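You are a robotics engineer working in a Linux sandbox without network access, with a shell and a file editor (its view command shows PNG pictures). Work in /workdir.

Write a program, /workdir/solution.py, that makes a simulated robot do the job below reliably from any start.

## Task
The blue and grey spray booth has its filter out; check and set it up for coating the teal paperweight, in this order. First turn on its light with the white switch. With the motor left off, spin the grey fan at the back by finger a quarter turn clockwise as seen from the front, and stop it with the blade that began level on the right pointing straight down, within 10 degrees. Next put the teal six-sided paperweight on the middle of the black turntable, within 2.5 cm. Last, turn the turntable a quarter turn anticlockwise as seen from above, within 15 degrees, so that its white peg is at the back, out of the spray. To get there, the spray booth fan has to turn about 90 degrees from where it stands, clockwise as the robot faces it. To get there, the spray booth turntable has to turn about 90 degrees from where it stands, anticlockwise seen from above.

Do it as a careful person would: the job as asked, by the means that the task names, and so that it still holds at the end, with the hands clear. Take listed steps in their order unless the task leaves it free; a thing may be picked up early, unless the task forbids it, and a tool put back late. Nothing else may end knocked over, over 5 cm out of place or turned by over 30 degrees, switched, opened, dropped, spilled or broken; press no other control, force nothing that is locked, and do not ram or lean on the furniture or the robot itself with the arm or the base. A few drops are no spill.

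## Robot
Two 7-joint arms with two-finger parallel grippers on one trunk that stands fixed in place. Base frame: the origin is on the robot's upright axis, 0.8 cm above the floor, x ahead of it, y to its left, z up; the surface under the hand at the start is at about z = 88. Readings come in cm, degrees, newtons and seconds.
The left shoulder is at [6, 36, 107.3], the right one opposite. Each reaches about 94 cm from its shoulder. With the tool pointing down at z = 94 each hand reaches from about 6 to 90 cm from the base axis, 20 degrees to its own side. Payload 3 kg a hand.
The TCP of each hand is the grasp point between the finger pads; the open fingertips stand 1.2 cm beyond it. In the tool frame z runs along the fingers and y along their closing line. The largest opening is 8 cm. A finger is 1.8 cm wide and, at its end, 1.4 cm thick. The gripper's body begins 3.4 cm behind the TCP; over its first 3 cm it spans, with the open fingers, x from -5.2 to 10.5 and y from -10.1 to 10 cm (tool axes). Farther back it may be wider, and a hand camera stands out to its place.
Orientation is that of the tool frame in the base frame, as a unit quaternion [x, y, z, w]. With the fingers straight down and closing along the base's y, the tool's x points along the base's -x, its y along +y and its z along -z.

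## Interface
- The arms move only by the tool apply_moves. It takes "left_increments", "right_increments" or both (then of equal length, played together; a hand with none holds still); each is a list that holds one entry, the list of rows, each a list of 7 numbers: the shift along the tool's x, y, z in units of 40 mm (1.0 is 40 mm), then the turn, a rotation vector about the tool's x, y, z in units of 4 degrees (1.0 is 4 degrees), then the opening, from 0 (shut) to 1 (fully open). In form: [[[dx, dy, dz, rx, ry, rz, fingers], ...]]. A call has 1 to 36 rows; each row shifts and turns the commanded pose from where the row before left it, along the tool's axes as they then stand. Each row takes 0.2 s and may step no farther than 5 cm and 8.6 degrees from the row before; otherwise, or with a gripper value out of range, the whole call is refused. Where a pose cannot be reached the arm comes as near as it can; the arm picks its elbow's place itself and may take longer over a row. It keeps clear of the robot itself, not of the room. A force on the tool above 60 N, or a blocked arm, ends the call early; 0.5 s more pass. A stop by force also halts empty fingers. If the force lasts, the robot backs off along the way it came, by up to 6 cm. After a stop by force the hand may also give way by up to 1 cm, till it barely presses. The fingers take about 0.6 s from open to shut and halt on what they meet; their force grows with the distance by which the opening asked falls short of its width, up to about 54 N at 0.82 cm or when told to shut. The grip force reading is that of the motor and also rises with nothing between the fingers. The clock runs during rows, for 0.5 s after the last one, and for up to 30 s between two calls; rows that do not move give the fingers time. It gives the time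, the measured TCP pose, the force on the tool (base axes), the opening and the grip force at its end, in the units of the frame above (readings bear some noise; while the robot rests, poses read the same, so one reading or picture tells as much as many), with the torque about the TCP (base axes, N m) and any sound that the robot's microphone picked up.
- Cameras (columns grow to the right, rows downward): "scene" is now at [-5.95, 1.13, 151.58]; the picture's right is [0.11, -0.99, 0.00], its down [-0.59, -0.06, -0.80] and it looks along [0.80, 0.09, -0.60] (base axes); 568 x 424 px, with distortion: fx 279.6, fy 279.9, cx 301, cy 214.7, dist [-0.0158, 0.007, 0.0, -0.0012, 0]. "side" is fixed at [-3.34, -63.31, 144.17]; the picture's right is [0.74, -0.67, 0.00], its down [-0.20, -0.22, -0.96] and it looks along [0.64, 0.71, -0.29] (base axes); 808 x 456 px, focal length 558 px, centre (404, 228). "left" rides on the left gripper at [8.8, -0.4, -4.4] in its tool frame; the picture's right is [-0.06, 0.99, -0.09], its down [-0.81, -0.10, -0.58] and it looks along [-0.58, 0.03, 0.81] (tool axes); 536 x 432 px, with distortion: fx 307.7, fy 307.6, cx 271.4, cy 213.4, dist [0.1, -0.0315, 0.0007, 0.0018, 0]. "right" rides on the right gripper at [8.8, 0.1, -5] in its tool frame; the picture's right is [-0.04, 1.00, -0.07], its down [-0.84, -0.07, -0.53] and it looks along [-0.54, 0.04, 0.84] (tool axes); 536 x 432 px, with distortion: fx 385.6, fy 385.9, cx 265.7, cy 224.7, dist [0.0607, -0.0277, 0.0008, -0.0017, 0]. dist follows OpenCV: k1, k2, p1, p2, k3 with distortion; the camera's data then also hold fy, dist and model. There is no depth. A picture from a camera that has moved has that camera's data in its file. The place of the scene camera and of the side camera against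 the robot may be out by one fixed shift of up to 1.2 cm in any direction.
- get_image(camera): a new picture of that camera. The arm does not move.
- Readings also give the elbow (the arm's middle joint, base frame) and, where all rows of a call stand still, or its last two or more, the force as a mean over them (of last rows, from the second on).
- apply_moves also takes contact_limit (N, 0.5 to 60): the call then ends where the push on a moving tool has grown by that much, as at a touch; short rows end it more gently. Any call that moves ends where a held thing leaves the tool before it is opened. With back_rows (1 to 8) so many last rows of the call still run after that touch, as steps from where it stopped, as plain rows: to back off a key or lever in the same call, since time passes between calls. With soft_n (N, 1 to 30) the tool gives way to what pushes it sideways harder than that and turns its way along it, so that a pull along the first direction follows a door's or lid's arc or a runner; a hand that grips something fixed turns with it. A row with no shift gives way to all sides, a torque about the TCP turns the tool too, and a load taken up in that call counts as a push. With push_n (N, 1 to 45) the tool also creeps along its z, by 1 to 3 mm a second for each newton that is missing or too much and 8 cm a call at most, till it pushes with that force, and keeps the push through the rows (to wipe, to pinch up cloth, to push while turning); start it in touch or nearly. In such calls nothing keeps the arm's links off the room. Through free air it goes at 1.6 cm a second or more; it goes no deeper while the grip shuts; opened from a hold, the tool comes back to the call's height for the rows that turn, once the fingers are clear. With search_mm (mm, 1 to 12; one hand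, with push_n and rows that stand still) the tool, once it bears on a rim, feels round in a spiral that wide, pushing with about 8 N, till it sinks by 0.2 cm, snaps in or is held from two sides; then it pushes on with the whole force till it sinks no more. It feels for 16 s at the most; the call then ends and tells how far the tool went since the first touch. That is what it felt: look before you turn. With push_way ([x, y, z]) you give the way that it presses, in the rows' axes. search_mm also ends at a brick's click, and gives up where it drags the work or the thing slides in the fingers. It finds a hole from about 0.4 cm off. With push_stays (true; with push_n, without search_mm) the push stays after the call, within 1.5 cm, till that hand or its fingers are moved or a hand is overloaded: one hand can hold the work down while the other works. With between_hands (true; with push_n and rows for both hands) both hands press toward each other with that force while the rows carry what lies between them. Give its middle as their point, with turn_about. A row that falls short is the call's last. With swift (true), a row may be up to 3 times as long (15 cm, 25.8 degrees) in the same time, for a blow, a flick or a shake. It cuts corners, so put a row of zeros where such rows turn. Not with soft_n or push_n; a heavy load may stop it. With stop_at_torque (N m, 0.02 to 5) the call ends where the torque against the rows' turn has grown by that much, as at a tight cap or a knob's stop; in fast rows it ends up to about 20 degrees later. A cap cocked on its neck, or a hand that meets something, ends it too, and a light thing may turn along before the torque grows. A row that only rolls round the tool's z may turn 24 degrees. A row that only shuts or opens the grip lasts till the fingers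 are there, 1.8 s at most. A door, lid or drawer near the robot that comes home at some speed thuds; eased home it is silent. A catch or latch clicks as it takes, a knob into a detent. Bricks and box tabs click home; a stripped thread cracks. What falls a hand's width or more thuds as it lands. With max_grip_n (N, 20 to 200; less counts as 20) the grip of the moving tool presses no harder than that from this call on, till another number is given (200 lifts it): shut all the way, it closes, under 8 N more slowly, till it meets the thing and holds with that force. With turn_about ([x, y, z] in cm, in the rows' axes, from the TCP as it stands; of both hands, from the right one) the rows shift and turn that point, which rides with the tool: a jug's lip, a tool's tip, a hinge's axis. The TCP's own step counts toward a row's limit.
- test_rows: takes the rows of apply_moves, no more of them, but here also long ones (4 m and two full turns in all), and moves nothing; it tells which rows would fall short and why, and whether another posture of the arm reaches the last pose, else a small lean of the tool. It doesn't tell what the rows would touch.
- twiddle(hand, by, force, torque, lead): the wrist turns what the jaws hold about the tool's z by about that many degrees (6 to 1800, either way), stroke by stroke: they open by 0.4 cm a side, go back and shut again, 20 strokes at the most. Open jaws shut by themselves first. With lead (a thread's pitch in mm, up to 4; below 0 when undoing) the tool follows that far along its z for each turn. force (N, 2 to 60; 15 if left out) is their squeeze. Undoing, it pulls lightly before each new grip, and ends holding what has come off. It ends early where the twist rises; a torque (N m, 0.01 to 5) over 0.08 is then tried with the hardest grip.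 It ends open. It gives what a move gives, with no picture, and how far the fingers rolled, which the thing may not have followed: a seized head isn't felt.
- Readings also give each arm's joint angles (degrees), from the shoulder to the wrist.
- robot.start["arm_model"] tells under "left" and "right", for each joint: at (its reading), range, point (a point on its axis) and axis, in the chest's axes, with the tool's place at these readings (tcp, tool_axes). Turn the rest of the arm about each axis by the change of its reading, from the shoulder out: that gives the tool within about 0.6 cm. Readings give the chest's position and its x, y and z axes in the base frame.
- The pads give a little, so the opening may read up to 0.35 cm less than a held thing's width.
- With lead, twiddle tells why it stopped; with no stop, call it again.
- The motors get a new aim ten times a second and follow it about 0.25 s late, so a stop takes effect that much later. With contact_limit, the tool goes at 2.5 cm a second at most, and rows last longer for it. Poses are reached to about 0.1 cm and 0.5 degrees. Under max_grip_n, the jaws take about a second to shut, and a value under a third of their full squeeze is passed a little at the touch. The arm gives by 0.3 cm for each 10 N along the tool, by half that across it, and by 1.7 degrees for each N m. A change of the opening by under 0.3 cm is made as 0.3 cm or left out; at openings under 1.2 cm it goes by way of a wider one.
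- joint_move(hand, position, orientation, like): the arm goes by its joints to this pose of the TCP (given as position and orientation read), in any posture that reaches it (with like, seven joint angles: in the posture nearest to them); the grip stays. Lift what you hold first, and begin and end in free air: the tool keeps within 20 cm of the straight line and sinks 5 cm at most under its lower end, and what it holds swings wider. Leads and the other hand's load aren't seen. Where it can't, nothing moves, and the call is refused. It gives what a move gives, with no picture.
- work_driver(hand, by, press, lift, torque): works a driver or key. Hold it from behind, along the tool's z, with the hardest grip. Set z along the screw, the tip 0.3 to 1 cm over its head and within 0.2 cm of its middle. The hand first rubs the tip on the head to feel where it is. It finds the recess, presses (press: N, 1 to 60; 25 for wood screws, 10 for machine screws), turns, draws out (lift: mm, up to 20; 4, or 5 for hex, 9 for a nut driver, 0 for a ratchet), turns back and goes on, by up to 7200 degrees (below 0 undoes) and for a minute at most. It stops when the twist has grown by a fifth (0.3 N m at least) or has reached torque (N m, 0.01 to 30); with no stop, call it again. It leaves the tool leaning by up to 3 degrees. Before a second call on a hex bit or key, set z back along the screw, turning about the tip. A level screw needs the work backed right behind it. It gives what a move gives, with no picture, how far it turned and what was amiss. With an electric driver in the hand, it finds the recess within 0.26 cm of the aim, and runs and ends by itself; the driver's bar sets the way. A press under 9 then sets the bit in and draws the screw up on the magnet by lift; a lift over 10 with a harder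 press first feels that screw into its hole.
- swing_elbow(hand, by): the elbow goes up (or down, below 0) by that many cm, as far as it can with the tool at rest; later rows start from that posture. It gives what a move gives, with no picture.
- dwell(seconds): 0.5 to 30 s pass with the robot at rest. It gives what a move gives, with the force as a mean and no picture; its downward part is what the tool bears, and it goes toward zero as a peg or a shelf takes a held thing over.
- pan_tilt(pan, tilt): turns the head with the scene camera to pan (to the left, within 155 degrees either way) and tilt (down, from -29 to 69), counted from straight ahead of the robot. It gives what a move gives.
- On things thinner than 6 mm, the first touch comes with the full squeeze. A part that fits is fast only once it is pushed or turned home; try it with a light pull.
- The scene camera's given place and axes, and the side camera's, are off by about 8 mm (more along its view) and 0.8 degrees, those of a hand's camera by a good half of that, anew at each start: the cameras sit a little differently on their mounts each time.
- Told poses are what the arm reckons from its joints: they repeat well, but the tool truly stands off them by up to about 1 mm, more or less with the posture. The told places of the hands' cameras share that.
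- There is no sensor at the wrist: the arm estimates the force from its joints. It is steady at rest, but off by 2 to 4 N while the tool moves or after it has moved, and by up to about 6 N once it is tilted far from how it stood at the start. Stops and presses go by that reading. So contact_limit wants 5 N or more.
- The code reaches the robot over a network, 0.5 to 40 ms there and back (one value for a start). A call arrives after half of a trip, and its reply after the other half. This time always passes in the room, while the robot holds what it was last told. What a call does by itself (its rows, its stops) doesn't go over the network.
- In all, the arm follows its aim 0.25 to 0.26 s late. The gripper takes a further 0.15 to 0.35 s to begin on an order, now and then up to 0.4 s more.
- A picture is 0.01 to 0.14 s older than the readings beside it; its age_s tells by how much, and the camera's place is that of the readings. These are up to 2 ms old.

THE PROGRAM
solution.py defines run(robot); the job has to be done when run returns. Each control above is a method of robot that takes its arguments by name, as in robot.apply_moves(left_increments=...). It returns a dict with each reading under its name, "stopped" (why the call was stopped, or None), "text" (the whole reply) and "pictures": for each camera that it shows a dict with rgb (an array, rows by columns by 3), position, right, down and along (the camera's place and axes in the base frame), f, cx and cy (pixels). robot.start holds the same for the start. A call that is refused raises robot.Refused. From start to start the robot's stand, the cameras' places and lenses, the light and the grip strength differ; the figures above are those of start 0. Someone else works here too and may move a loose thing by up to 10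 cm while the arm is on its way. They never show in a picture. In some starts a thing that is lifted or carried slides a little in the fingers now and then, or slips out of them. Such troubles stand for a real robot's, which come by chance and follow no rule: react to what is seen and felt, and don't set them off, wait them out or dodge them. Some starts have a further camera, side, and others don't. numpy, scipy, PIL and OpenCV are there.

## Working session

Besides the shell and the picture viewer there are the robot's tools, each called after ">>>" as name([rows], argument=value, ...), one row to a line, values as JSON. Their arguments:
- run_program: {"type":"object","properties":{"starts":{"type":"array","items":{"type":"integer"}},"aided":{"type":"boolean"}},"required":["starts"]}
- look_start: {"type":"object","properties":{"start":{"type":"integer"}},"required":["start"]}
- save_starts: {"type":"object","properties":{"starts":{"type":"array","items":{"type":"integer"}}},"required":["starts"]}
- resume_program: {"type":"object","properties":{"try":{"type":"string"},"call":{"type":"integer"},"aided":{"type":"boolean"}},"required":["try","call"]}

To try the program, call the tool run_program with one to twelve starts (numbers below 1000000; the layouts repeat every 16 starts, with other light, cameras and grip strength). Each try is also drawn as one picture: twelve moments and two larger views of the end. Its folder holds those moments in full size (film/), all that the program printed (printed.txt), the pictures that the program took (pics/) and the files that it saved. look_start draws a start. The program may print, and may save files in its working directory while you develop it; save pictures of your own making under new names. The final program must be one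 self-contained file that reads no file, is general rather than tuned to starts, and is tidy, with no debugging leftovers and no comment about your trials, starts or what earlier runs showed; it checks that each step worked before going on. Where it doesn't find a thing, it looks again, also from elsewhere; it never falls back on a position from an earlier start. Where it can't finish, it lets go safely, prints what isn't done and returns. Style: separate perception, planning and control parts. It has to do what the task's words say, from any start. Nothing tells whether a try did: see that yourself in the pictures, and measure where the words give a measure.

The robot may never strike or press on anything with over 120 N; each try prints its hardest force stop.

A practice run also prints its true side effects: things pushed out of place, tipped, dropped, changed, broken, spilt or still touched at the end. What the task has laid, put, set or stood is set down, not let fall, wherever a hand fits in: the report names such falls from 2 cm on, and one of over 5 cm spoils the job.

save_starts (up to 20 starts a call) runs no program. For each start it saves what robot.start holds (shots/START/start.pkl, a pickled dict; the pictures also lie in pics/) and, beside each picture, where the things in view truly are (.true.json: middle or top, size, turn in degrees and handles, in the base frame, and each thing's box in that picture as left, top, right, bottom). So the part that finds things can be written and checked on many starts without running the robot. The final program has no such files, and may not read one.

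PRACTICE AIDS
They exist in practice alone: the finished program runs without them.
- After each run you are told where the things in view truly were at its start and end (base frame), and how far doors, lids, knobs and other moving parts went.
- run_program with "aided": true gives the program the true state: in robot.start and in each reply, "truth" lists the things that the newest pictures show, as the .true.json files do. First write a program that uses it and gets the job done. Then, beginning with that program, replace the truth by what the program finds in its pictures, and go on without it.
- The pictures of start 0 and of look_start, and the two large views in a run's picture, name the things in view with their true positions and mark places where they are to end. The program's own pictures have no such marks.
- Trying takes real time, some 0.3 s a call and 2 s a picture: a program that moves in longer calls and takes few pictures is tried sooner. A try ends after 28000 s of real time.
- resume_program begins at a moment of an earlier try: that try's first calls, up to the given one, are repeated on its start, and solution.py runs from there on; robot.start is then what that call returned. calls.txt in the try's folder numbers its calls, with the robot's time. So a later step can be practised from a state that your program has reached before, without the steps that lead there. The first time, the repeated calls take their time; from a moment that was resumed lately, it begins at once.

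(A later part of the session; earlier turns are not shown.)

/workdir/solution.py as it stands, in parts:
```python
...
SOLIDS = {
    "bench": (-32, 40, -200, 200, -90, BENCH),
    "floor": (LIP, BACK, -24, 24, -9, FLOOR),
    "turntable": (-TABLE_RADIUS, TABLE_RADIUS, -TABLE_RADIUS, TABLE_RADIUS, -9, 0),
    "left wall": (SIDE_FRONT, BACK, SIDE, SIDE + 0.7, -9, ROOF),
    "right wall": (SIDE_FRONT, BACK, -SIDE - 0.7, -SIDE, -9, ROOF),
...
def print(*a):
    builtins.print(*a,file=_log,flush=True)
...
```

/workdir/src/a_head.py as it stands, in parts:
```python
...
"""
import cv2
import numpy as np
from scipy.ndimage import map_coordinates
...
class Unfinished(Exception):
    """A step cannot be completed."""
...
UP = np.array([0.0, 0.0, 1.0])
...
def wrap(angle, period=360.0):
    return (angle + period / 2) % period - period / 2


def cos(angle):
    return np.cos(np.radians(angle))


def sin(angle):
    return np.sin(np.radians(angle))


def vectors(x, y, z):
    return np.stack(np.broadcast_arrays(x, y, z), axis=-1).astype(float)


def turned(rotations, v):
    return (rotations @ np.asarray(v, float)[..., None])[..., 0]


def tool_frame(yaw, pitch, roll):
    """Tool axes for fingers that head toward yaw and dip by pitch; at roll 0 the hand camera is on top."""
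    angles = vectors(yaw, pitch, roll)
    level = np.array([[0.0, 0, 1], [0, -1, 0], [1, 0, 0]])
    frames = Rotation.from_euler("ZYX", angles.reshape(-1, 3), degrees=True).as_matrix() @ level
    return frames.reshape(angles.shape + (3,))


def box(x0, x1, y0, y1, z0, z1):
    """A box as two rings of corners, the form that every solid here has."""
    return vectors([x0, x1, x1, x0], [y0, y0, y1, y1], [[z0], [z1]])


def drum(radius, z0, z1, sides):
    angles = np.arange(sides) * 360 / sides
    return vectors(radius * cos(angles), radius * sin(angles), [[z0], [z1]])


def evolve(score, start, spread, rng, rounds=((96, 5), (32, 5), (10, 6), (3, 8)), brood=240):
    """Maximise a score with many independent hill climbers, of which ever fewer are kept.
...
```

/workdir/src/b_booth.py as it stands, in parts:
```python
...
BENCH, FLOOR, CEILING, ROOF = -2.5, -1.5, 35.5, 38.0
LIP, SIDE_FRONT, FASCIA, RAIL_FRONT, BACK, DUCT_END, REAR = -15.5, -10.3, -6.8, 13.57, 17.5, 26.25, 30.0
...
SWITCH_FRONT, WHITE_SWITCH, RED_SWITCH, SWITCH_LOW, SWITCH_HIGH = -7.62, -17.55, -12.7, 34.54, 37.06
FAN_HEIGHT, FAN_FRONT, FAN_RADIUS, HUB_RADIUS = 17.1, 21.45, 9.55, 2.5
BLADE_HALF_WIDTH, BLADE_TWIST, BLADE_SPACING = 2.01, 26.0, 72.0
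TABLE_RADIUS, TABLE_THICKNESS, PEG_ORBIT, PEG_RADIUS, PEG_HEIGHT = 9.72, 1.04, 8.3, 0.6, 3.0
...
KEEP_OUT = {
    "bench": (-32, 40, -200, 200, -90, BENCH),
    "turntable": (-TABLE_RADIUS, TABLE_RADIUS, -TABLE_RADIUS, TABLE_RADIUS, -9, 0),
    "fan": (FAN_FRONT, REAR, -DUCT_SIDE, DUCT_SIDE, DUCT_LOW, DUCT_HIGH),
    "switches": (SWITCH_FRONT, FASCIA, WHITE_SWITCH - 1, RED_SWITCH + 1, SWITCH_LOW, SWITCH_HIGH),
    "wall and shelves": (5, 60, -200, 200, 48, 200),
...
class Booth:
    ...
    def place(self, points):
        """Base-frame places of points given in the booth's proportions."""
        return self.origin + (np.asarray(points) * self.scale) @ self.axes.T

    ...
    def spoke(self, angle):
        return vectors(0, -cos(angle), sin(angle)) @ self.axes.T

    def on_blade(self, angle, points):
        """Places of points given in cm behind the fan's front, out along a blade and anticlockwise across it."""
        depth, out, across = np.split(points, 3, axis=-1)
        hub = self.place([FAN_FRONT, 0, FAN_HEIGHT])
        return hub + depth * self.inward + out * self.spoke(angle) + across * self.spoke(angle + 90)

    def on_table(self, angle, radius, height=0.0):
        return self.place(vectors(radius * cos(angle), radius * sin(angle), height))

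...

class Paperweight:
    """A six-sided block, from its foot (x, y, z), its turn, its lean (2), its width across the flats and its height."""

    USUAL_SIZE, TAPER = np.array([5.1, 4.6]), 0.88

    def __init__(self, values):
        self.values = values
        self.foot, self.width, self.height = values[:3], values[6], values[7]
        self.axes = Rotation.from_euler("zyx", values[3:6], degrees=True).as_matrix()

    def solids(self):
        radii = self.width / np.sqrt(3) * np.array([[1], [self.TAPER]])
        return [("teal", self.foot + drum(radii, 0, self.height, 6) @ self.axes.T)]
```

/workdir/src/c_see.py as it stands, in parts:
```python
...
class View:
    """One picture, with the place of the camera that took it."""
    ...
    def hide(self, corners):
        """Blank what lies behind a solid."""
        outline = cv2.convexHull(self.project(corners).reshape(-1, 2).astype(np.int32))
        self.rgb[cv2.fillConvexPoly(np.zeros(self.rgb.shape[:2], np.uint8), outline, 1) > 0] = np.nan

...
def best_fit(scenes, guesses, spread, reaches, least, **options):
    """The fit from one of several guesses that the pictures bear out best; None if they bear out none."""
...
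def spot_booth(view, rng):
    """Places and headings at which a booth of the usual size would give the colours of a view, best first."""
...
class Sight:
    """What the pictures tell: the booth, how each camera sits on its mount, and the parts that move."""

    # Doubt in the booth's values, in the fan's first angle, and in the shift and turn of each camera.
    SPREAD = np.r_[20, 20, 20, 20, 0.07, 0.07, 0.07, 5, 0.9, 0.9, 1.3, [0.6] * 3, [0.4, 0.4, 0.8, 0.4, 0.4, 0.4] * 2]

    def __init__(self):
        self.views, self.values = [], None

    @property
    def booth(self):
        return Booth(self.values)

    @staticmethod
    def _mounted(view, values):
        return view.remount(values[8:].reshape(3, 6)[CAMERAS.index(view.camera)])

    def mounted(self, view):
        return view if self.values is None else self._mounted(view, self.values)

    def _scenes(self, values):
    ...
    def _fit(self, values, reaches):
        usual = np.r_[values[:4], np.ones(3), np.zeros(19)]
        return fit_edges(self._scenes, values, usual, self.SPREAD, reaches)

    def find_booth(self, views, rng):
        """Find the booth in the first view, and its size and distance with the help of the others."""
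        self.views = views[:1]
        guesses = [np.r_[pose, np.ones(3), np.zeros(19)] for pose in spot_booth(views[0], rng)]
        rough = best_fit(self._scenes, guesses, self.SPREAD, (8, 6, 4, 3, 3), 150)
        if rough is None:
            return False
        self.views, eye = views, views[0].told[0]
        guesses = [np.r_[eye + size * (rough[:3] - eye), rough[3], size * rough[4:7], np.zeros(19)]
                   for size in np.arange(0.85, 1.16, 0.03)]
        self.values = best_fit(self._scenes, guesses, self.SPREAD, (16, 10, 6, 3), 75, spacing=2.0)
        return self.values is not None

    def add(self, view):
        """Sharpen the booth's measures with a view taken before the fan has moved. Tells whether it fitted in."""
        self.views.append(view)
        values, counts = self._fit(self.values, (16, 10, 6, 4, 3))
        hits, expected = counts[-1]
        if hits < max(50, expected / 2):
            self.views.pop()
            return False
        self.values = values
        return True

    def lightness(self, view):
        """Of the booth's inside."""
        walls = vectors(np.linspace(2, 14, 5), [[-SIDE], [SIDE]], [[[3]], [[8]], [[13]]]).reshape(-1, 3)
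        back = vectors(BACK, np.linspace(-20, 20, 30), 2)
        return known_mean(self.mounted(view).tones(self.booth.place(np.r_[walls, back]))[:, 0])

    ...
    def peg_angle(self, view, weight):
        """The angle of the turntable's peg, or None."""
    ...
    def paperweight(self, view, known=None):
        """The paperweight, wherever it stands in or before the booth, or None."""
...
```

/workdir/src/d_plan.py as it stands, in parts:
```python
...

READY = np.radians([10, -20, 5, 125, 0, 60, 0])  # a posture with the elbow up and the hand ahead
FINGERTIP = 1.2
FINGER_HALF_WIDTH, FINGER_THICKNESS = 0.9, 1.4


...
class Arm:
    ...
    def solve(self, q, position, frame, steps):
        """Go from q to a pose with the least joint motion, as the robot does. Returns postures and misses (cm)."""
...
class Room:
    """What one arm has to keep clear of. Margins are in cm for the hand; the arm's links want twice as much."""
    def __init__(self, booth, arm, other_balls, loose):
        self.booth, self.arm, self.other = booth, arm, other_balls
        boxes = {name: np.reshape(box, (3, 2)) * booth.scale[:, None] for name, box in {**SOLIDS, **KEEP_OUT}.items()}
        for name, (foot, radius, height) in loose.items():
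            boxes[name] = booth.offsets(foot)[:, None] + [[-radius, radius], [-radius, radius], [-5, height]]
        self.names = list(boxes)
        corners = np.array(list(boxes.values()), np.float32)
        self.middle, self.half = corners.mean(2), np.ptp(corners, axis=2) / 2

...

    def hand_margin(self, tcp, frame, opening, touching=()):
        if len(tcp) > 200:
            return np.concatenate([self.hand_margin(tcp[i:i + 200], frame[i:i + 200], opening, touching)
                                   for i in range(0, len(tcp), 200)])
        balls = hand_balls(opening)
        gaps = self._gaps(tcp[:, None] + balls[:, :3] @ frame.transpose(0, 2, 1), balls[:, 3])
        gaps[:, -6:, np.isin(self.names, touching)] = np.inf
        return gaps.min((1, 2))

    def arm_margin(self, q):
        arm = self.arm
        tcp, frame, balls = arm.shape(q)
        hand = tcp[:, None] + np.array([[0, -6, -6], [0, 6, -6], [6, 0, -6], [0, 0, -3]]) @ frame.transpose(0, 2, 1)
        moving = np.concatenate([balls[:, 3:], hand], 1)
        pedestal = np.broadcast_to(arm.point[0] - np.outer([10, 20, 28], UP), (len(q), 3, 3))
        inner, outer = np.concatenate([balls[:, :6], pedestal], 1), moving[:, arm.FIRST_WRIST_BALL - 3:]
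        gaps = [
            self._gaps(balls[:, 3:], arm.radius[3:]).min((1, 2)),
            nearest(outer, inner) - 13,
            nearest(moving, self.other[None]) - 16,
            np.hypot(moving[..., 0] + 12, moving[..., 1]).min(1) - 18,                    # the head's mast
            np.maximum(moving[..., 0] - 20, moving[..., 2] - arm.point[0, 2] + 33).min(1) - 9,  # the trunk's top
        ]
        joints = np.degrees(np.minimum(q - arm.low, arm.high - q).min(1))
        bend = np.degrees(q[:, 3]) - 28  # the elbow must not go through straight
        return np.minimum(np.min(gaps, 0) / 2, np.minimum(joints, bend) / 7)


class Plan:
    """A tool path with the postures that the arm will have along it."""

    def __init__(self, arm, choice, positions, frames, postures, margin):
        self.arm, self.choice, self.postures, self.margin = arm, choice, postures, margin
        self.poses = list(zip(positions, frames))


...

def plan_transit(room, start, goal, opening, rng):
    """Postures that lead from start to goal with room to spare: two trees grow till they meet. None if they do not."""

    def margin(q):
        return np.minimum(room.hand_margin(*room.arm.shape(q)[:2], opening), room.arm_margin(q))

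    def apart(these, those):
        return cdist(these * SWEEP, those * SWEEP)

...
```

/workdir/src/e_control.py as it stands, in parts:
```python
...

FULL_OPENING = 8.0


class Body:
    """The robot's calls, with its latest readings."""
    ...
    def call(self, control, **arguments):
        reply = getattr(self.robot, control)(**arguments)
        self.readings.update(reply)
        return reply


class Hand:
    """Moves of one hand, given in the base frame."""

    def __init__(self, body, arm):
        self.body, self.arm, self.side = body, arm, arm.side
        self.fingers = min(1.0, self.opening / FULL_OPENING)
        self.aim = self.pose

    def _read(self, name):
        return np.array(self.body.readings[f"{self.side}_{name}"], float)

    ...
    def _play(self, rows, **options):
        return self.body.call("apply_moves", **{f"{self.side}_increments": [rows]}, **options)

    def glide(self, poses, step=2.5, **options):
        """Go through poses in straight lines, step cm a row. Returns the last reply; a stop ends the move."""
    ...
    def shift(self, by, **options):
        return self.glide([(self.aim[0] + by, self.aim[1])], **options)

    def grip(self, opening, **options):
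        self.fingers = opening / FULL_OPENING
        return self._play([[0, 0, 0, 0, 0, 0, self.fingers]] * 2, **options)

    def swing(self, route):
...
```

```bash
cd /workdir && python - <<'E'
d=open('src/d_plan.py').read()
d=d.replace("READY = np.radians([10, -20, 5, 125, 0, 60, 0])  # a posture with the elbow up and the hand ahead\nFINGERTIP = 1.2\nFINGER_HALF_WIDTH, FINGER_THICKNESS = 0.9, 1.4\n",
'''READY = np.radians([10, -20, 5, 125, 0, 60, 0])  # the elbow up and the hand ahead
PARKED = np.radians([-20, -35, 0, 90, 0, 120, 0])  # the hand high and out to its side
FULL_OPENING, FINGERTIP, FINGER_HALF_WIDTH, FINGER_THICKNESS = 8.0, 1.2, 0.9, 1.4
CAMERA_PLACE, CAMERA_TILT = (8.8, 0.0, -4.7), 34.0
''')
d=d.replace("boxes = {name: np.reshape(box, (3, 2)) * booth.scale[:, None] for name, box in {**SOLIDS, **KEEP_OUT}.items()}","boxes = {name: np.reshape(bounds, (3, 2)) * booth.scale[:, None] for name, bounds in KEEP_OUT.items()}")
i=d.index("class Plan:");j=d.index("SWEEP = ")
d=d[:i]+'''class Motion:
    """A family of tool paths. path maps columns of parameters to positions (n, k, 3) and tool axes (n, k, 3, 3)."""

    opening = 0.0
    touching = ()  # what the fingers may come near
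    least, enough = 0.6, 2.0  # margins
    tries = 500

    def paths(self, choices):
        positions, frames = self.path(**dict(zip(self.bounds, choices.T[..., None])))
        shape = len(choices), positions.shape[-2], 3
        return np.broadcast_to(positions, shape), np.broadcast_to(frames, shape + (3,))

    def poses(self, choice):
        return list(zip(*(part[0] for part in self.paths(choice[None]))))

    def liking(self, choices):
        """Where there is room to spare, the middle of the bounds is preferred."""
        low, high = np.array(list(self.bounds.values()), float).T
        return -0.3 * (((choices - low) / (high - low) - 0.5) ** 2).sum(1)


class Viewing(Motion):
    """Aim the hand's camera at a point."""

    def __init__(self, booth, target, distance, dip, heading=(-30, 30), spin=(-90, 270), enough=4.0):
        self.booth, self.target, self.enough = booth, target, enough
        self.bounds = {"distance": distance, "dip": dip, "heading": heading, "spin": spin}

    def path(self, distance, dip, heading, spin):
        gaze = tool_frame(self.booth.yaw + heading, dip, spin)
        frames = gaze @ Rotation.from_euler("y", CAMERA_TILT, degrees=True).as_matrix()
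        return self.target - distance[..., None] * gaze[..., 2] - turned(frames, CAMERA_PLACE), frames


class Pressing(Motion):
    """Bring the edge of the shut fingers to the upper half of the white switch: look, stand near, touch."""

    touching = ("switches", "fascia", "roof")
    bounds = {"heading": (-5, 5), "pitch": (50, 70)}

    def __init__(self, booth):
        self.booth = booth

    def path(self, heading, pitch):
        frames = tool_frame(self.booth.yaw + heading, pitch, 180)
        spot = self.booth.place([SWITCH_FRONT, WHITE_SWITCH, SWITCH_HIGH - 0.55])
        way = np.array([[-13, 2, 6], [-2, 0, 0], [0.4, 0, 0]]) @ self.booth.axes.T
        return spot + way - turned(frames, [-FINGER_HALF_WIDTH, 0, FINGERTIP]), frames


class Stroking(Motion):
    """Turn the fan with the shut fingertips: look, stand near, dip in beside a blade, push (3), draw out, look."""

    touching = ("fan",)
    least, enough, tries = 0.5, 1.3, 3000
    bounds = {"heading": (-35, 35), "pitch": (-28, 28), "roll": (-180, 180), "veer": (-8, 8), "nod": (-8, 8),
              "twist": (-25, 25), "radius": (4.6, 6.4), "blade": (-0.49, 4.49)}
    DIP = 0.7

    def __init__(self, booth, angle, by):
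        self.booth, self.angle, self.by = booth, angle, by

    def liking(self, choices):
        return -(choices[:, :2] ** 2).sum(1) / 10000

    def path(self, heading, pitch, roll, veer, nod, twist, radius, blade):
        booth, done = self.booth, np.array([0, 0, 0, 1 / 3, 2 / 3, 1, 1, 1])
        depth = np.array([-15, -4, *[self.DIP] * 4, -4, -15])
        gap = np.array([0.8, 0.8, 0.8, 0, 0, 0, 0.8, 0.8])
        swing = 2 * done - 1
        frames = tool_frame(booth.yaw + heading + swing * veer, pitch + swing * nod, roll + swing * twist)
        angles = self.angle + BLADE_SPACING * blade.round() + done * self.by
        across = np.einsum("nkij,nki->nkj", frames, booth.spoke(angles + 90))
        finger = np.abs(across) @ [FINGER_HALF_WIDTH, FINGER_THICKNESS, 0] + gap
        edge = BLADE_HALF_WIDTH * cos(BLADE_TWIST) * booth.fan_scale
        # Clockwise the fingers meet the blade's front edge, anticlockwise its sloping face.
        beside = edge + 0.2 + finger if self.by < 0 else edge - self.DIP * cos(BLADE_TWIST) / sin(BLADE_TWIST) - finger
        return booth.on_blade(angles, vectors(depth, radius, beside)) - FINGERTIP * frames[..., 2], frames


class Carrying(Motion):
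    """Take the paperweight by two flats to the turntable: look, stand near, grasp, carry low (3), set down, leave."""

    opening = FULL_OPENING
    touching = ("bench", "floor", "turntable")
    bounds = {"face": (-1.49, 1.49), "heading": (-45, 45), "pitch": (35, 80)}
    CLEARANCE = 1.2

    def __init__(self, booth, weight, turn):
        """Of the paperweight's six alike turns, the one nearest to turn is used."""
        self.booth, self.weight, self.turn = booth, weight, turn + wrap(weight.turn - turn, 60)

    def path(self, face, heading, pitch):
        booth, weight = self.booth, self.weight
        first = self.turn + 60 * face.round()
        frames = tool_frame(first + (booth.yaw + heading - first) * [0, 0, 0, 0, 0.4, 1, 1, 1], pitch, 0)
        frames[:, :4] = weight.lean @ frames[:, :4]
        held = (weight.height - 1.7) * UP
        grasp, goal = weight.foot + weight.lean @ held, booth.origin + held
        over = goal + self.CLEARANCE * UP
        outward = (grasp - goal) * [1, 1, 0]
        brink = over + outward / max(1, np.linalg.norm(outward) / (TABLE_RADIUS * booth.scale[0] + 4))
        places = np.array([grasp + 2 * UP, grasp, grasp, grasp + 2.2 * UP, brink, over, goal, goal + UP])
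        return places - np.array([13, 5.5, 0, 0, 0, 0, 0, 7])[:, None] * frames[..., 2], frames


class Dragging(Motion):
    """Turn the turntable with the shut fingertips on its top: stand over it, near, touch, drag (6), lift."""

    touching = ("floor", "turntable")
    bounds = {"heading": (-40, 40), "follow": (0, 1), "pitch": (35, 75), "middle": (130, 230)}

    def __init__(self, booth, by):
        self.booth, self.by = booth, by

    def path(self, heading, follow, pitch, middle):
        done = self.by * np.r_[-0.5, -0.5, np.linspace(-0.5, 0.5, 7), 0.5]
        frames = tool_frame(self.booth.yaw + heading + follow * done, pitch, 0)
        places = self.booth.on_table(middle + done, TABLE_RADIUS - 2.3, np.r_[10, 1.5, np.zeros(7), 10])
        return places - turned(frames, [-FINGER_HALF_WIDTH, 0, FINGERTIP]), frames


Plan = namedtuple("Plan", "margin side choice posture")


def plan_motion(room, now, motion, rng):
    """Choose a motion's parameters and the posture to begin it in, for the most room all along it."""
    arm = room.arm
    low, high = np.array(list(motion.bounds.values()), float).T

    def hand_margin(positions, frames):
        margins = room.hand_margin(positions.reshape(-1, 3), frames.reshape(-1, 3, 3), motion.opening, motion.touching)
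        return margins.reshape(len(positions), -1).min(1)

    def follow(candidates):
        choices = np.clip(candidates[:, 7:], low, high)
        positions, frames = motion.paths(choices)
        q, postures, miss = candidates[:, :7], [], 0
        for k in range(positions.shape[1]):
            q, short = arm.solve(q, positions[:, k], frames[:, k], 4 if k else 6)
            postures.append(q)
            miss = np.maximum(miss, short)
        postures = np.stack(postures, 1)
        margins = [hand_margin(positions, frames), room.arm_margin(postures.reshape(-1, 7)).reshape(len(q), -1).min(1)]
        return choices, postures, np.minimum(margins, motion.enough) - 2 * np.maximum(miss - 0.03, 0)

    def score(candidates):
        choices, postures, margins = follow(candidates)
        effort = 0.06 * np.linalg.norm(postures[:, 0] - now, axis=1)
        effort += 0.05 * ((postures - READY)[..., [0, 2]] ** 2).sum(2).mean(1)
        effort += 0.05 * np.linalg.norm(np.diff(postures, axis=1), axis=2).sum(1)
        return margins.min(0) + 0.1 * margins.sum(0) - effort + motion.liking(choices), np.c_[postures[:, 0], choices]

    choices = rng.uniform(low, high, (4 * motion.tries, len(low)))
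    roomy = np.argsort(-np.minimum(hand_margin(*motion.paths(choices)), motion.enough))[:motion.tries // 4]
    choices = np.repeat(choices[roomy], 4, axis=0)
    seeds = now + rng.uniform(0, 1.3, (len(choices), 1)) * rng.standard_normal((len(choices), 7))
    positions, frames = motion.paths(choices)
    seeds, _ = arm.solve(np.clip(seeds, arm.low, arm.high), positions[:, 0], frames[:, 0], 20)
    _, best = evolve(score, np.c_[seeds, choices], np.r_[np.full(7, 0.3), (high - low) / 8], rng)
    choices, postures, margins = follow(best[:1])
    return Plan(margins.min(), arm.side, choices[0], postures[0, 0])


'''+d[j:]
open('src/d_plan.py','w').write(d)

a=open('src/a_head.py').read()
a=a.replace('"""\nimport cv2','"""\nfrom collections import namedtuple\n\nimport cv2')
open('src/a_head.py','w').write(a)

b=open('src/b_booth.py').read()
b=b[:b.index("class Paperweight:")]+'''class Paperweight:
    """A six-sided block, from its foot (x, y, z), its turn, its lean (2), its width across the flats and its height."""

    USUAL_SIZE, TAPER = np.array([5.1, 4.6]), 0.88

    def __init__(self, values):
        self.foot, self.turn, self.size = values[:3], values[3], values[6:]
        self.width, self.height = self.size
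        self.lean = Rotation.from_euler("yx", values[4:6], degrees=True).as_matrix()

    def solids(self):
        radii = self.width / np.sqrt(3) * np.array([[1], [self.TAPER]])
        return [("teal", self.foot + drum(radii, 0, self.height, 6, self.turn) @ self.lean.T)]


'''
open('src/b_booth.py','w').write(b)
a=open('src/a_head.py').read()
a=a.replace("def drum(radius, z0, z1, sides):\n    angles = np.arange(sides) * 360 / sides","def drum(radius, z0, z1, sides, turn=0.0):\n    angles = turn + np.arange(sides) * 360 / sides")
open('src/a_head.py','w').write(a)

c=open('src/c_see.py').read()
i=c.index("    def find_booth");j=c.index("    def add(")
c=c[:i]+'''    def find_booth(self, view, rng):
        """Tells whether a view shows the booth. One view leaves its size, and so its distance, in doubt."""
        self.views = [view]
        guesses = [np.r_[pose, np.ones(3), np.zeros(19)] for pose in spot_booth(view, rng)]
        self.values = best_fit(self._scenes, guesses, self.SPREAD, (8, 6, 4, 3, 3), 150)
        return self.values is not None

    def size_up(self, views):
        """Slide the booth along the first line of sight to where further views show it."""
        eye, rough = self.views[0].told[0], self.values
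        self.views += views
        guesses = [np.r_[eye + size * (rough[:3] - eye), rough[3], size * rough[4:7], np.zeros(19)]
                   for size in np.arange(0.85, 1.16, 0.03) / rough[4:7].mean()]
        sized = best_fit(self._scenes, guesses, self.SPREAD, (16, 10, 6, 3), 75, spacing=2.0)
        self.values, _ = self._fit(rough if sized is None else sized, (4, 3))

'''+c[j:]
open('src/c_see.py','w').write(c)

e=open('src/e_control.py').read()
e=e.replace("FULL_OPENING = 8.0\n\n\n","")
e=e.replace('''        self.readings.update(reply)
        return reply
''','''        self.readings.update(reply)
        return reply

    def view(self, camera):
        """A new picture; in a hand's picture its own fingers are blanked."""
        view = View(camera, self.call("get_image", camera=camera)["pictures"][camera])
        if camera in self.hands:
            (position, frame), half = self.hands[camera].pose, self.hands[camera].opening / 2
            for side in (-1, 1):
                view.hide(position + box(-1.5, 1.5, side * (half - 0.7), side * (half + 3), -3, 1.7) @ frame.T)
        return view
''')
open('src/e_control.py','w').write(e)
E
cat > src/f_job.py <<'E'
# ======================================================================================================
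# The job
# ======================================================================================================

class Job:
    """The steps, each of which looks, acts and looks again till it has worked."""

    def __init__(self, robot):
        self.body, self.sight, self.rng = Body(robot), Sight(), np.random.default_rng(0)
        self.hand = self.body.hands["right"]  # the one at work; the other is parked
        self.loose = {}  # name: (foot, radius, height) of things to keep clear of

    # ---- getting about

    def other(self, hand):
        return self.body.hands["left" if hand.side == "right" else "right"]

    def room(self, hand, other_posture):
        tcp, frame, balls = self.other(hand).arm.shape(other_posture[None])
        return Room(self.sight.booth, hand.arm, np.r_[balls[0], tcp + HAND_BULK @ frame[0].T], self.loose)

    def go(self, hand, posture):
        for _ in range(3):
            route = plan_transit(self.room(hand, self.other(hand).joints), hand.joints, posture, hand.opening, self.rng)
            if route is not None and hand.swing(route):
                return True
        return False

    def park(self, hand):
        return np.abs(hand.joints - PARKED).max() < 0.1 or self.go(hand, PARKED)

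    def begin(self, motion):
        """Bring a hand to where a motion begins: the hand at work, unless the other one has clearly more room."""
        for _ in range(3):
            plan = plan_motion(self.room(self.hand, PARKED), self.hand.joints, motion, self.rng)
            if plan.margin < 1.1:
                other = self.other(self.hand)
                rival = plan_motion(self.room(other, PARKED), other.joints, motion, self.rng)
                plan = rival if rival.margin > plan.margin + 0.2 else plan
            hand = self.body.hands[plan.side]
            if plan.margin >= motion.least and self.park(self.other(hand)):
                self.hand = hand
                if self.go(hand, plan.posture):
                    return plan.choice
        raise Unfinished("no arm gets there with room to spare")

    # ---- looking

    def look(self):
        return self.sight.mounted(self.body.view(self.hand.side))

    def look_at(self, target, **bounds):
        self.begin(Viewing(self.sight.booth, self.sight.booth.place(target), **bounds))
        return self.look()

    def seek(self, name, finder, target, **bounds):
        """What a finder makes of the hand's view; failing that, of views of the target from other places."""
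        found = finder(self.look())
        for heading in ((-15, 15), (10, 35), (-35, -10)):
            if found is None:
                found = finder(self.look_at(target, heading=heading, **bounds))
        if found is None:
            raise Unfinished(f"the {name} is not to be seen")
        return found

    def seek_fan(self, near):
        """The angle of the blade that is nearest to an angle."""
        angle = self.seek("fan", self.sight.fan_angle, (FAN_FRONT, 0, FAN_HEIGHT), distance=(35, 50), dip=(0, 25))
        return near + wrap(angle - near, BLADE_SPACING)

    def seek_peg(self, weight):
        return self.seek("peg", lambda view: self.sight.peg_angle(view, weight), (0, 0, 0), distance=(24, 36), dip=(45, 70))

    def seek_paperweight(self, known):
        return self.seek("paperweight", lambda view: self.sight.paperweight(view, known), (LIP - 3, 0, 0),
                         distance=(36, 50), dip=(50, 85))

    # ---- steps

    def survey(self):
        body, sight = self.body, self.sight
        if not sight.find_booth(body.view("scene"), self.rng):
            for pan, tilt in ((0, 35), (-20, 30), (20, 30), (0, 48), (0, 20)):
                body.call("pan_tilt", pan=pan, tilt=tilt)
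                if sight.find_booth(body.view("scene"), self.rng):
                    break
            else:
                raise Unfinished("the booth is not to be seen")
        sight.size_up([body.view(side) for side in body.hands])
        self.loose = {"paperweight": (sight.booth.place([LIP - 8, 0, BENCH]), 14, 6),
                      "peg": (sight.booth.origin, TABLE_RADIUS, PEG_HEIGHT)}
        inside = (6, 0, 13)
        sight.size_up([self.look_at(inside, distance=(42, 58), dip=(20, 35), heading=(-25, -10), spin=(150, 210), enough=7)])
        for spin in ((80, 120), (150, 210), (230, 280)):
            if sight.add(self.look_at(inside, distance=(36, 48), dip=(5, 25), heading=(22, 35), spin=spin)):
                return
        raise Unfinished("the views of the booth do not agree")

    def switch_light_on(self):
        self.survey()
        choice = self.begin(Pressing(self.sight.booth))
        before = self.look()
        self.sight.add(before)
        lookout, near, _ = Pressing(self.sight.booth).poses(choice)
        for force in (16, 30, 46):
            self.hand.glide([near])
            self.hand.shift(self.sight.booth.inward * (2.7 + force / 25), step=0.2, contact_limit=force)
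            self.hand.glide([near, lookout])
            if self.sight.lightness(self.look()) > self.sight.lightness(before) + 0.08:
                return
        raise Unfinished("the booth stays dark")

    def turn_fan(self):
        sight, goal = self.sight, -90.0
        angle = self.seek_fan(0.0)
        for stroke in range(9):
            if abs(goal - angle) <= (3.5 if stroke < 5 else 7):
                return
            by = (goal - angle) / np.ceil(abs(goal - angle) / 52)
            choice = self.begin(Stroking(sight.booth, angle, by))
            if stroke == 0:
                sight.add(self.look())
            poses, hand = Stroking(sight.booth, angle, by).poses(choice), self.hand
            hand.glide(poses[1:2], contact_limit=12)
            if not hand.glide(poses[2:3], step=0.4, contact_limit=8)["stopped"]:
                hand.glide(poses[3:6], step=0.3, contact_limit=12 + 2 * stroke)
            hand.shift(poses[6][0] - poses[5][0], step=1)
            hand.shift(poses[7][0] - poses[6][0])
            angle = self.seek_fan(angle + by / 2)
        raise Unfinished("the fan does not come to its mark")

    def place_paperweight(self):
        sight = self.sight
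        weight = self.seek_paperweight(None)
        self.loose["peg"] = sight.booth.on_table(self.seek_peg(weight), PEG_ORBIT), 1, PEG_HEIGHT
        for _ in range(10):
            self.weight, self.loose["paperweight"] = weight, (weight.foot, 0.6 * weight.width, weight.height)
            if np.linalg.norm(weight.foot - sight.booth.origin) < 1.3:
                return
            self.fetch(weight)
            weight = self.seek_paperweight(weight)
        raise Unfinished("the paperweight does not stay on the middle of the turntable")

    def fetch(self, weight):
        """One try at it. Gives up, with the hand clear, where the paperweight has been moved or slips out."""
        booth = self.sight.booth
        motion = Carrying(booth, weight, booth.yaw)
        choice, hand = self.begin(motion), self.hand
        hand.grip(FULL_OPENING)
        lookout = hand.aim
        for stage in (1, 2):
            seen = self.sight.paperweight(self.look(), weight)
            if seen is None or np.linalg.norm(seen.foot - weight.foot) > 2 or abs(wrap(seen.turn - weight.turn, 60)) > 12:
                hand.glide([lookout])
                return
            weight, poses = seen, Carrying(booth, seen, motion.turn).poses(choice)
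            if hand.glide(poses[1:stage + 1], step=1, contact_limit=10)["stopped"]:
                hand.glide([poses[1], lookout])
                return
        hand.grip(0, max_grip_n=40)
        for pose in poses[3:6]:
            if hand.holding:
                hand.glide([pose], step=1.2)
        hand.let_go()

    def turn_table(self):
        booth = self.sight.booth
        angle = self.seek_peg(self.weight)
        for push in (8, 8, 14, 20, 26, 26):
            if abs(angle) <= 5:
                return
            for i, on_the_way in enumerate(np.linspace(angle, 0, 5)):
                self.loose[f"peg {i}"] = booth.on_table(on_the_way, PEG_ORBIT), 1.5, PEG_HEIGHT
            motion = Dragging(booth, -angle)
            poses, hand = motion.poses(self.begin(motion)), self.hand
            hand.grip(0)
            hand.glide(poses[1:2])
            hand.shift(-2.5 * UP, step=0.2, contact_limit=5)
            lower = hand.aim[0] - poses[2][0]
            hand.glide([(position + lower, frame) for position, frame in poses[3:-1]], step=0.5,
                       push_n=push, push_way=(-UP @ hand.aim[1]).tolist())
            hand.shift(10 * UP)
            angle = self.seek_peg(self.weight)
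        if abs(angle) > 11:
            raise Unfinished("the turntable does not come to its mark")

    def stand_clear(self):
        if self.hand.holding:
            self.hand.let_go()
        if self.sight.values is not None:
            self.park(self.hand)


def run(robot):
    job = Job(robot)
    steps = {"turning on the light": job.switch_light_on, "turning the fan": job.turn_fan,
             "placing the paperweight": job.place_paperweight, "turning the turntable": job.turn_table}
    try:
        for name in list(steps):
            steps[name]()
            del steps[name]
    except (Unfinished, robot.Refused) as trouble:
        print(f"Not done: {', '.join(steps)} ({trouble}).")
    job.stand_clear()
E
python - <<'E'
d=open('/workdir/src/d_plan.py').read()
d=d.replace("CAMERA_PLACE, CAMERA_TILT","HAND_BULK = np.array([[0, -6, -6], [0, 6, -6], [6, 0, -6], [0, 0, -3]])  # the hand as a few balls like the links'\nCAMERA_PLACE, CAMERA_TILT",1)
d=d.replace("np.array([[0, -6, -6], [0, 6, -6], [6, 0, -6], [0, 0, -3]]) @ frame.transpose","HAND_BULK @ frame.transpose")
d=d.replace('''    touching = ("bench", "floor", "turntable")
''','''    touching = ("bench", "floor", "turntable")
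    moving = ("paperweight",)
''')
d=d.replace('''    touching = ()  # what the fingers may come near
''','''    touching = ()  # what the fingers may come near
    moving = ()  # what goes along with the hand
''')
open('/workdir/src/d_plan.py','w').write(d)
f=open('/workdir/src/f_job.py').read()
f=f.replace('''    def room(self, hand, other_posture):
        tcp, frame, balls = self.other(hand).arm.shape(other_posture[None])
        return Room(self.sight.booth, hand.arm, np.r_[balls[0], tcp + HAND_BULK @ frame[0].T], self.loose)
''','''    def room(self, hand, other_posture, moving=()):
        tcp, frame, balls = self.other(hand).arm.shape(other_posture[None])
        loose = {name: thing for name, thing in self.loose.items() if name not in moving}
        return Room(self.sight.booth, hand.arm, np.r_[balls[0], tcp + HAND_BULK @ frame[0].T], loose)

    def plan(self, hand, motion):
        return plan_motion(self.room(hand, PARKED, motion.moving), hand.joints, motion, self.rng)
''')
f=f.replace("plan = plan_motion(self.room(self.hand, PARKED), self.hand.joints, motion, self.rng)","plan = self.plan(self.hand, motion)")
f=f.replace('''                other = self.other(self.hand)
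                rival = plan_motion(self.room(other, PARKED), other.joints, motion, self.rng)
''','''                rival = self.plan(self.other(self.hand), motion)
''')
f=f.replace('''                self.hand = hand
                if self.go(hand, plan.posture):
                    return plan.choice
''','''                self.hand = hand
                if self.go(hand, plan.posture):
                    hand.grip(motion.opening)
                    return plan.choice
''').replace("        hand.grip(FULL_OPENING)\n        lookout","        lookout").replace("            hand.grip(0)\n            hand.glide(poses[1:2])","            hand.glide(poses[1:2])")
f=f.replace('''    def go(self, hand, posture):
        for _ in range(3):
            route = plan_transit(self.room(hand, self.other(hand).joints), hand.joints, posture, hand.opening, self.rng)
''','''    def go(self, hand, posture):
        hand.grip(0)
        for _ in range(3):
            route = plan_transit(self.room(hand, self.other(hand).joints), hand.joints, posture, self.rng)
''')
open('/workdir/src/f_job.py','w').write(f)
d=open('/workdir/src/d_plan.py').read()
d=d.replace("def plan_transit(room, start, goal, opening, rng):","def plan_transit(room, start, goal, rng):").replace("room.hand_margin(*room.arm.shape(q)[:2], opening)","room.hand_margin(*room.arm.shape(q)[:2])").replace("def hand_margin(self, tcp, frame, opening, touching=()):","def hand_margin(self, tcp, frame, opening=0.0, touching=()):")
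open('/workdir/src/d_plan.py','w').write(d)
e=open('/workdir/src/e_control.py').read()
e=e.replace('''    @property
    def force(self):
        return self._read("ft_force")
''','''    @property
    def holding(self):
        return self.fingers == 0 and self.opening > 2.5
''')
e=e.replace('''        self.fingers = opening / FULL_OPENING
        return self._play([[0, 0, 0, 0, 0, 0, self.fingers]] * 2, **options)
''','''        if self.fingers != opening / FULL_OPENING:
            self.fingers = opening / FULL_OPENING
            self._play([[0, 0, 0, 0, 0, 0, self.fingers]] * 2, **options)

    def let_go(self):
        """Lower what is held till it stands, open, and draw back."""
        if self.holding:
            self.shift(-5 * UP, step=0.2, contact_limit=6)
        self.grip(FULL_OPENING)
        self.shift(UP - LEAVING * self.aim[1][:, 2], step=1.5)
''')
open('/workdir/src/e_control.py','w').write(e)
d=open('/workdir/src/d_plan.py').read()
d=d.replace("np.array([13, 5.5, 0, 0, 0, 0, 0, 7])","np.array([13, 5.5, 0, 0, 0, 0, 0, LEAVING])").replace("HAND_BULK = ","LEAVING = 8.0  # how far the hand draws back from what it has set down\nHAND_BULK = ",1)
open('/workdir/src/d_plan.py','w').write(d)
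E
cat > dev/dbg.py <<'E'


import pickle,time,builtins
np.set_printoptions(precision=2,suppress=True,linewidth=200)
_log=open('log.txt','w')
def log(*a): builtins.print(*a,file=_log,flush=True)
_call=Body.call;_n=[0];_T={}
def _logged(self,control,**a):
    _n[0]+=1
    try: r=_call(self,control,**a)
    except self.robot.Refused as e:
        log('   ',_n[0],control,'REFUSED',e,np.round(a.get('like',0)));raise
    _T.update({t['name']:t for t in r.get('truth',[])})
    if control=='joint_move':
        s=a['hand'];A=self.hands[s].arm;q=np.array(r[s+'_joint angles'])
        d=np.linalg.norm(np.diff(A.shape(np.radians([q,a['like']]))[2],axis=0),axis=2).max()
        log('   ',_n[0],'jm',s,q.round(),'dev','%.1fcm'%d,'t',r['clock'],r['stopped'] or '',r.get('heard',''))
    elif control=='apply_moves':
        s='left' if 'left_increments' in a else 'right'
        log('   ',_n[0],'mv',s,r[s+'_position'],np.round(r[s+'_joint angles']),'F',r[s+'_ft_force'],'op',r[s+'_opening'],'t',r['clock'],(r['stopped'] or '')[:130],r.get('heard',''))
    elif control=='get_image':
        pickle.dump({**self.readings,'pictures':r['pictures']},open(f'v{_n[0]:03d}.pkl','wb'));log('   ',_n[0],'img',a['camera'])
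    return r
Body.call=_logged
def _wrap(cls,name,show):
    f=getattr(cls,name)
    def g(self,*a,**k):
        t=time.time();r=f(self,*a,**k);log(name,show(self,r,*a),'(%.1fs)'%(time.time()-t));return r
    setattr(cls,name,g)
def _booth(s,r,*a):
    if s.values is None: return None
    b=s.booth;return f"{r} tt {b.origin} sw {b.place([-7.05,-17.55,35.8])} fan {b.place([22.4,0,17.1])} {s.values[3:8].round(3).tolist()} L {s.values[14:17]} R {s.values[20:23]}"
for _m in('find_booth','size_up','add'): _wrap(Sight,_m,_booth)
_wrap(Sight,'lightness',lambda s,r,*a:r)
_wrap(Sight,'fan_angle',lambda s,r,*a:(r,_T.get('spray booth fan',{}).get('now')))
_wrap(Sight,'peg_angle',lambda s,r,*a:(r,_T.get('spray booth turntable',{}).get('now')))
_wrap(Sight,'paperweight',lambda s,r,*a:r and f"{r.foot} turn {r.turn:.1f} size {r.size} lean {r.lean[:2,2]} { {k:v for k,v in _T.get('dull resin paperweight',{}).items() if k in('centre','yaw','size','tilt')} }")
_wrap(Job,'plan',lambda s,r,h,m:f"{type(m).__name__} {r.side} margin {r.margin:.2f} {r.choice} {np.degrees(r.posture).round()} by {getattr(m,'by','')}")
_wrap(Job,'go',lambda s,r,*a:r)
_wrap(Job,'seek_fan',lambda s,r,*a:r)
E
cat > dev/build.sh <<'E'
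cd /workdir; cat src/[a-f]_*.py > solution.py; [ "$1" = final ] || cat dev/dbg.py >> solution.py; python -m pyflakes solution.py 2>/dev/null; python -c "import ast;ast.parse(open('solution.py').read())"; wc -l solution.py
E
sh dev/build.sh
```

```text
1254 solution.py
```

>>> run_program(starts=[6,12], aided=true)

```text
start 6: the program ran to its end; ended at 150 s after 85 calls; force stops 0; side effects: none; picture: runs/011_start6/film.png
truly, at the start (base frame, cm): spray booth light switch middle [48.7, -31.9, 108.9], turned to -0.0 degrees (shut 0.0, open 24.0); spray booth fan middle [74.6, -12.0, 92.8], turned to -0.0 degrees (shut 0.0, open 360.0); dull resin paperweight middle [31.3, -16.4, 78.0], turned 97.0 degrees; top of the spray booth turntable top [53.4, -14.6, 78.0], turned -83.0 degrees; spray booth turntable middle [53.4, -14.7, 77.6], turned to 0.0 degrees (shut 0.0, open 360.0); spray booth fan switch middle [48.1, -27.4, 108.9], turned to -0.0 degrees (shut 0.0, open 24.0); can of clear sealer button middle [42.6, 18.0, 91.6], slid to -0.0 (shut 0.0, open 0.3); can of gold spray paint button middle [29.7, 10.9, 91.6], slid to -0.0 (shut 0.0, open 0.3)
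truly, at the end (base frame, cm): spray booth light switch middle [48.7, -31.9, 109.0], turned to 24.0 degrees (shut 0.0, open 24.0); spray booth fan middle [74.6, -12.0, 92.8], turned to 89.1 degrees (shut 0.0, open 360.0); dull resin paperweight middle [31.3, -16.4, 78.0], turned 97.0 degrees; top of the spray booth turntable top [53.4, -14.6, 78.0], turned -83.0 degrees; spray booth turntable middle [53.4, -14.7, 77.6], turned to 0.0 degrees (shut 0.0, open 360.0); travel tumbler middle [69.1, 49.0, 140.7], turned -6.0 degrees
truly, parts that move: spray booth light switch turns from 0 (shut) to 24 (open) degrees: -0 at the start, -0 to 24 on the way, 24 at the end; spray booth fan turns from 0 (shut) to 360 (open) degrees: -0 at the start, -0 to 89.1 on the way, 89.1 at the end; spray booth turntable turns from 0 (shut) to 360 (open) degrees: 0 at the start, 0 to 0 on the way, 0 at the end; spray booth fan switch turns from 0 (shut) to 24 (open) degrees: -0 at the start, -0 to -0 on the way, -0 at the end; can of clear sealer button slides from 0 (shut) to 3 (open) mm: -0 at the start, -0 to -0 on the way, -0 at the end; can of gold spray paint button slides from 0 (shut) to 3 (open) mm: -0 at the start, -0 to -0 on the way, -0 at the end; machine counter acrylics drawer slides from 0 (shut) to 370 (open) mm: 0 at the start, 0 to 0 on the way, 0 at the end; mug press clamp slides from 0 (shut) to 19 (open) mm: -0 at the start, -0 to -0 on the way, -0 at the end
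Not done: placing the paperweight, turning the turntable (no arm gets there with room to spare).

start 12: the program crashed; ended at 98 s after 57 calls; force stops 0; side effects: none; picture: runs/011_start12/film.png
truly, at the start (base frame, cm): spray booth light switch middle [58.9, -26.0, 139.7], turned to -0.0 degrees (shut 0.0, open 24.0); spray booth fan middle [93.3, -10.7, 119.3], turned to 0.0 degrees (shut 0.0, open 360.0); dull resin paperweight middle [43.6, -3.9, 100.4], turned 83.0 degrees; top of the spray booth turntable top [68.9, -7.8, 100.5], turned -97.0 degrees; spray booth turntable middle [68.9, -8.0, 100.0], turned to 0.0 degrees (shut 0.0, open 360.0); spray booth fan switch middle [59.5, -20.7, 139.7], turned to -0.0 degrees (shut 0.0, open 24.0); can of gold spray paint button middle [51.8, 27.8, 117.8], slid to -0.0 (shut 0.0, open 0.3)
truly, at the end (base frame, cm): spray booth light switch middle [58.9, -26.0, 139.9], turned to 24.0 degrees (shut 0.0, open 24.0); spray booth fan middle [93.3, -10.7, 119.3], turned to 91.1 degrees (shut 0.0, open 360.0); dull resin paperweight middle [43.6, -3.9, 100.4], turned 83.0 degrees; top of the spray booth turntable top [68.9, -7.8, 100.5], turned -97.0 degrees; spray booth turntable middle [68.9, -8.0, 100.0], turned to 0.0 degrees (shut 0.0, open 360.0); can of gold spray paint button middle [51.8, 27.8, 117.8], slid to -0.0 (shut 0.0, open 0.3); can of gold spray paint middle [51.8, 27.8, 107.2], turned -81.0 degrees; can of clear sealer button middle [62.5, 31.1, 117.8], slid to -0.0 (shut 0.0, open 0.3); can of clear sealer middle [62.5, 31.1, 107.2], turned -140.0 degrees; spray booth fan switch middle [59.5, -20.7, 139.7], turned to -0.0 degrees (shut 0.0, open 24.0); machine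 counter acrylics drawer middle [62.4, 19.7, 81.4], slid to 0.0 (shut 0.0, open 42.7)
truly, parts that move: spray booth light switch turns from 0 (shut) to 24 (open) degrees: -0 at the start, -0 to 24 on the way, 24 at the end; spray booth fan turns from 0 (shut) to 360 (open) degrees: 0 at the start, 0 to 91.1 on the way, 91.1 at the end; spray booth turntable turns from 0 (shut) to 360 (open) degrees: 0 at the start, 0 to 0 on the way, 0 at the end; spray booth fan switch turns from 0 (shut) to 24 (open) degrees: -0 at the start, -0 to -0 on the way, -0 at the end; can of gold spray paint button slides from 0 (shut) to 3 (open) mm: -0 at the start, -0 to -0 on the way, -0 at the end; can of clear sealer button slides from 0 (shut) to 3 (open) mm: -0 at the start, -0 to -0 on the way, -0 at the end; machine counter acrylics drawer slides from 0 (shut) to 427 (open) mm: 0 at the start, 0 to 0 on the way, 0 at the end
Traceback (most recent call last):
  File "solution.py", line 1210, in run
    steps[name]()
    ~~~~~~~~~~~^^
  File "solution.py", line 1152, in place_paperweight
    self.fetch(weight)
    ~~~~~~~~~~^^^^^^^^
  File "solution.py", line 1163, in fetch
    seen = self.sight.paperweight(self.look(), weight)
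  File "solution.py", line 1242, in g
    t=time.time();r=f(self,*a,**k);log(name,show(self,r,*a),'(%.1fs)'%(time.time()-t));return r
                    ~^^^^^^^^^^^^^
  File "solution.py", line 508, in paperweight
    size = Paperweight.USUAL_SIZE * booth.scale[1:] if known is None else known.values[6:]
                                                                          ^^^^^^^^^^^^
AttributeError: 'Paperweight' object has no attribute 'values'
```

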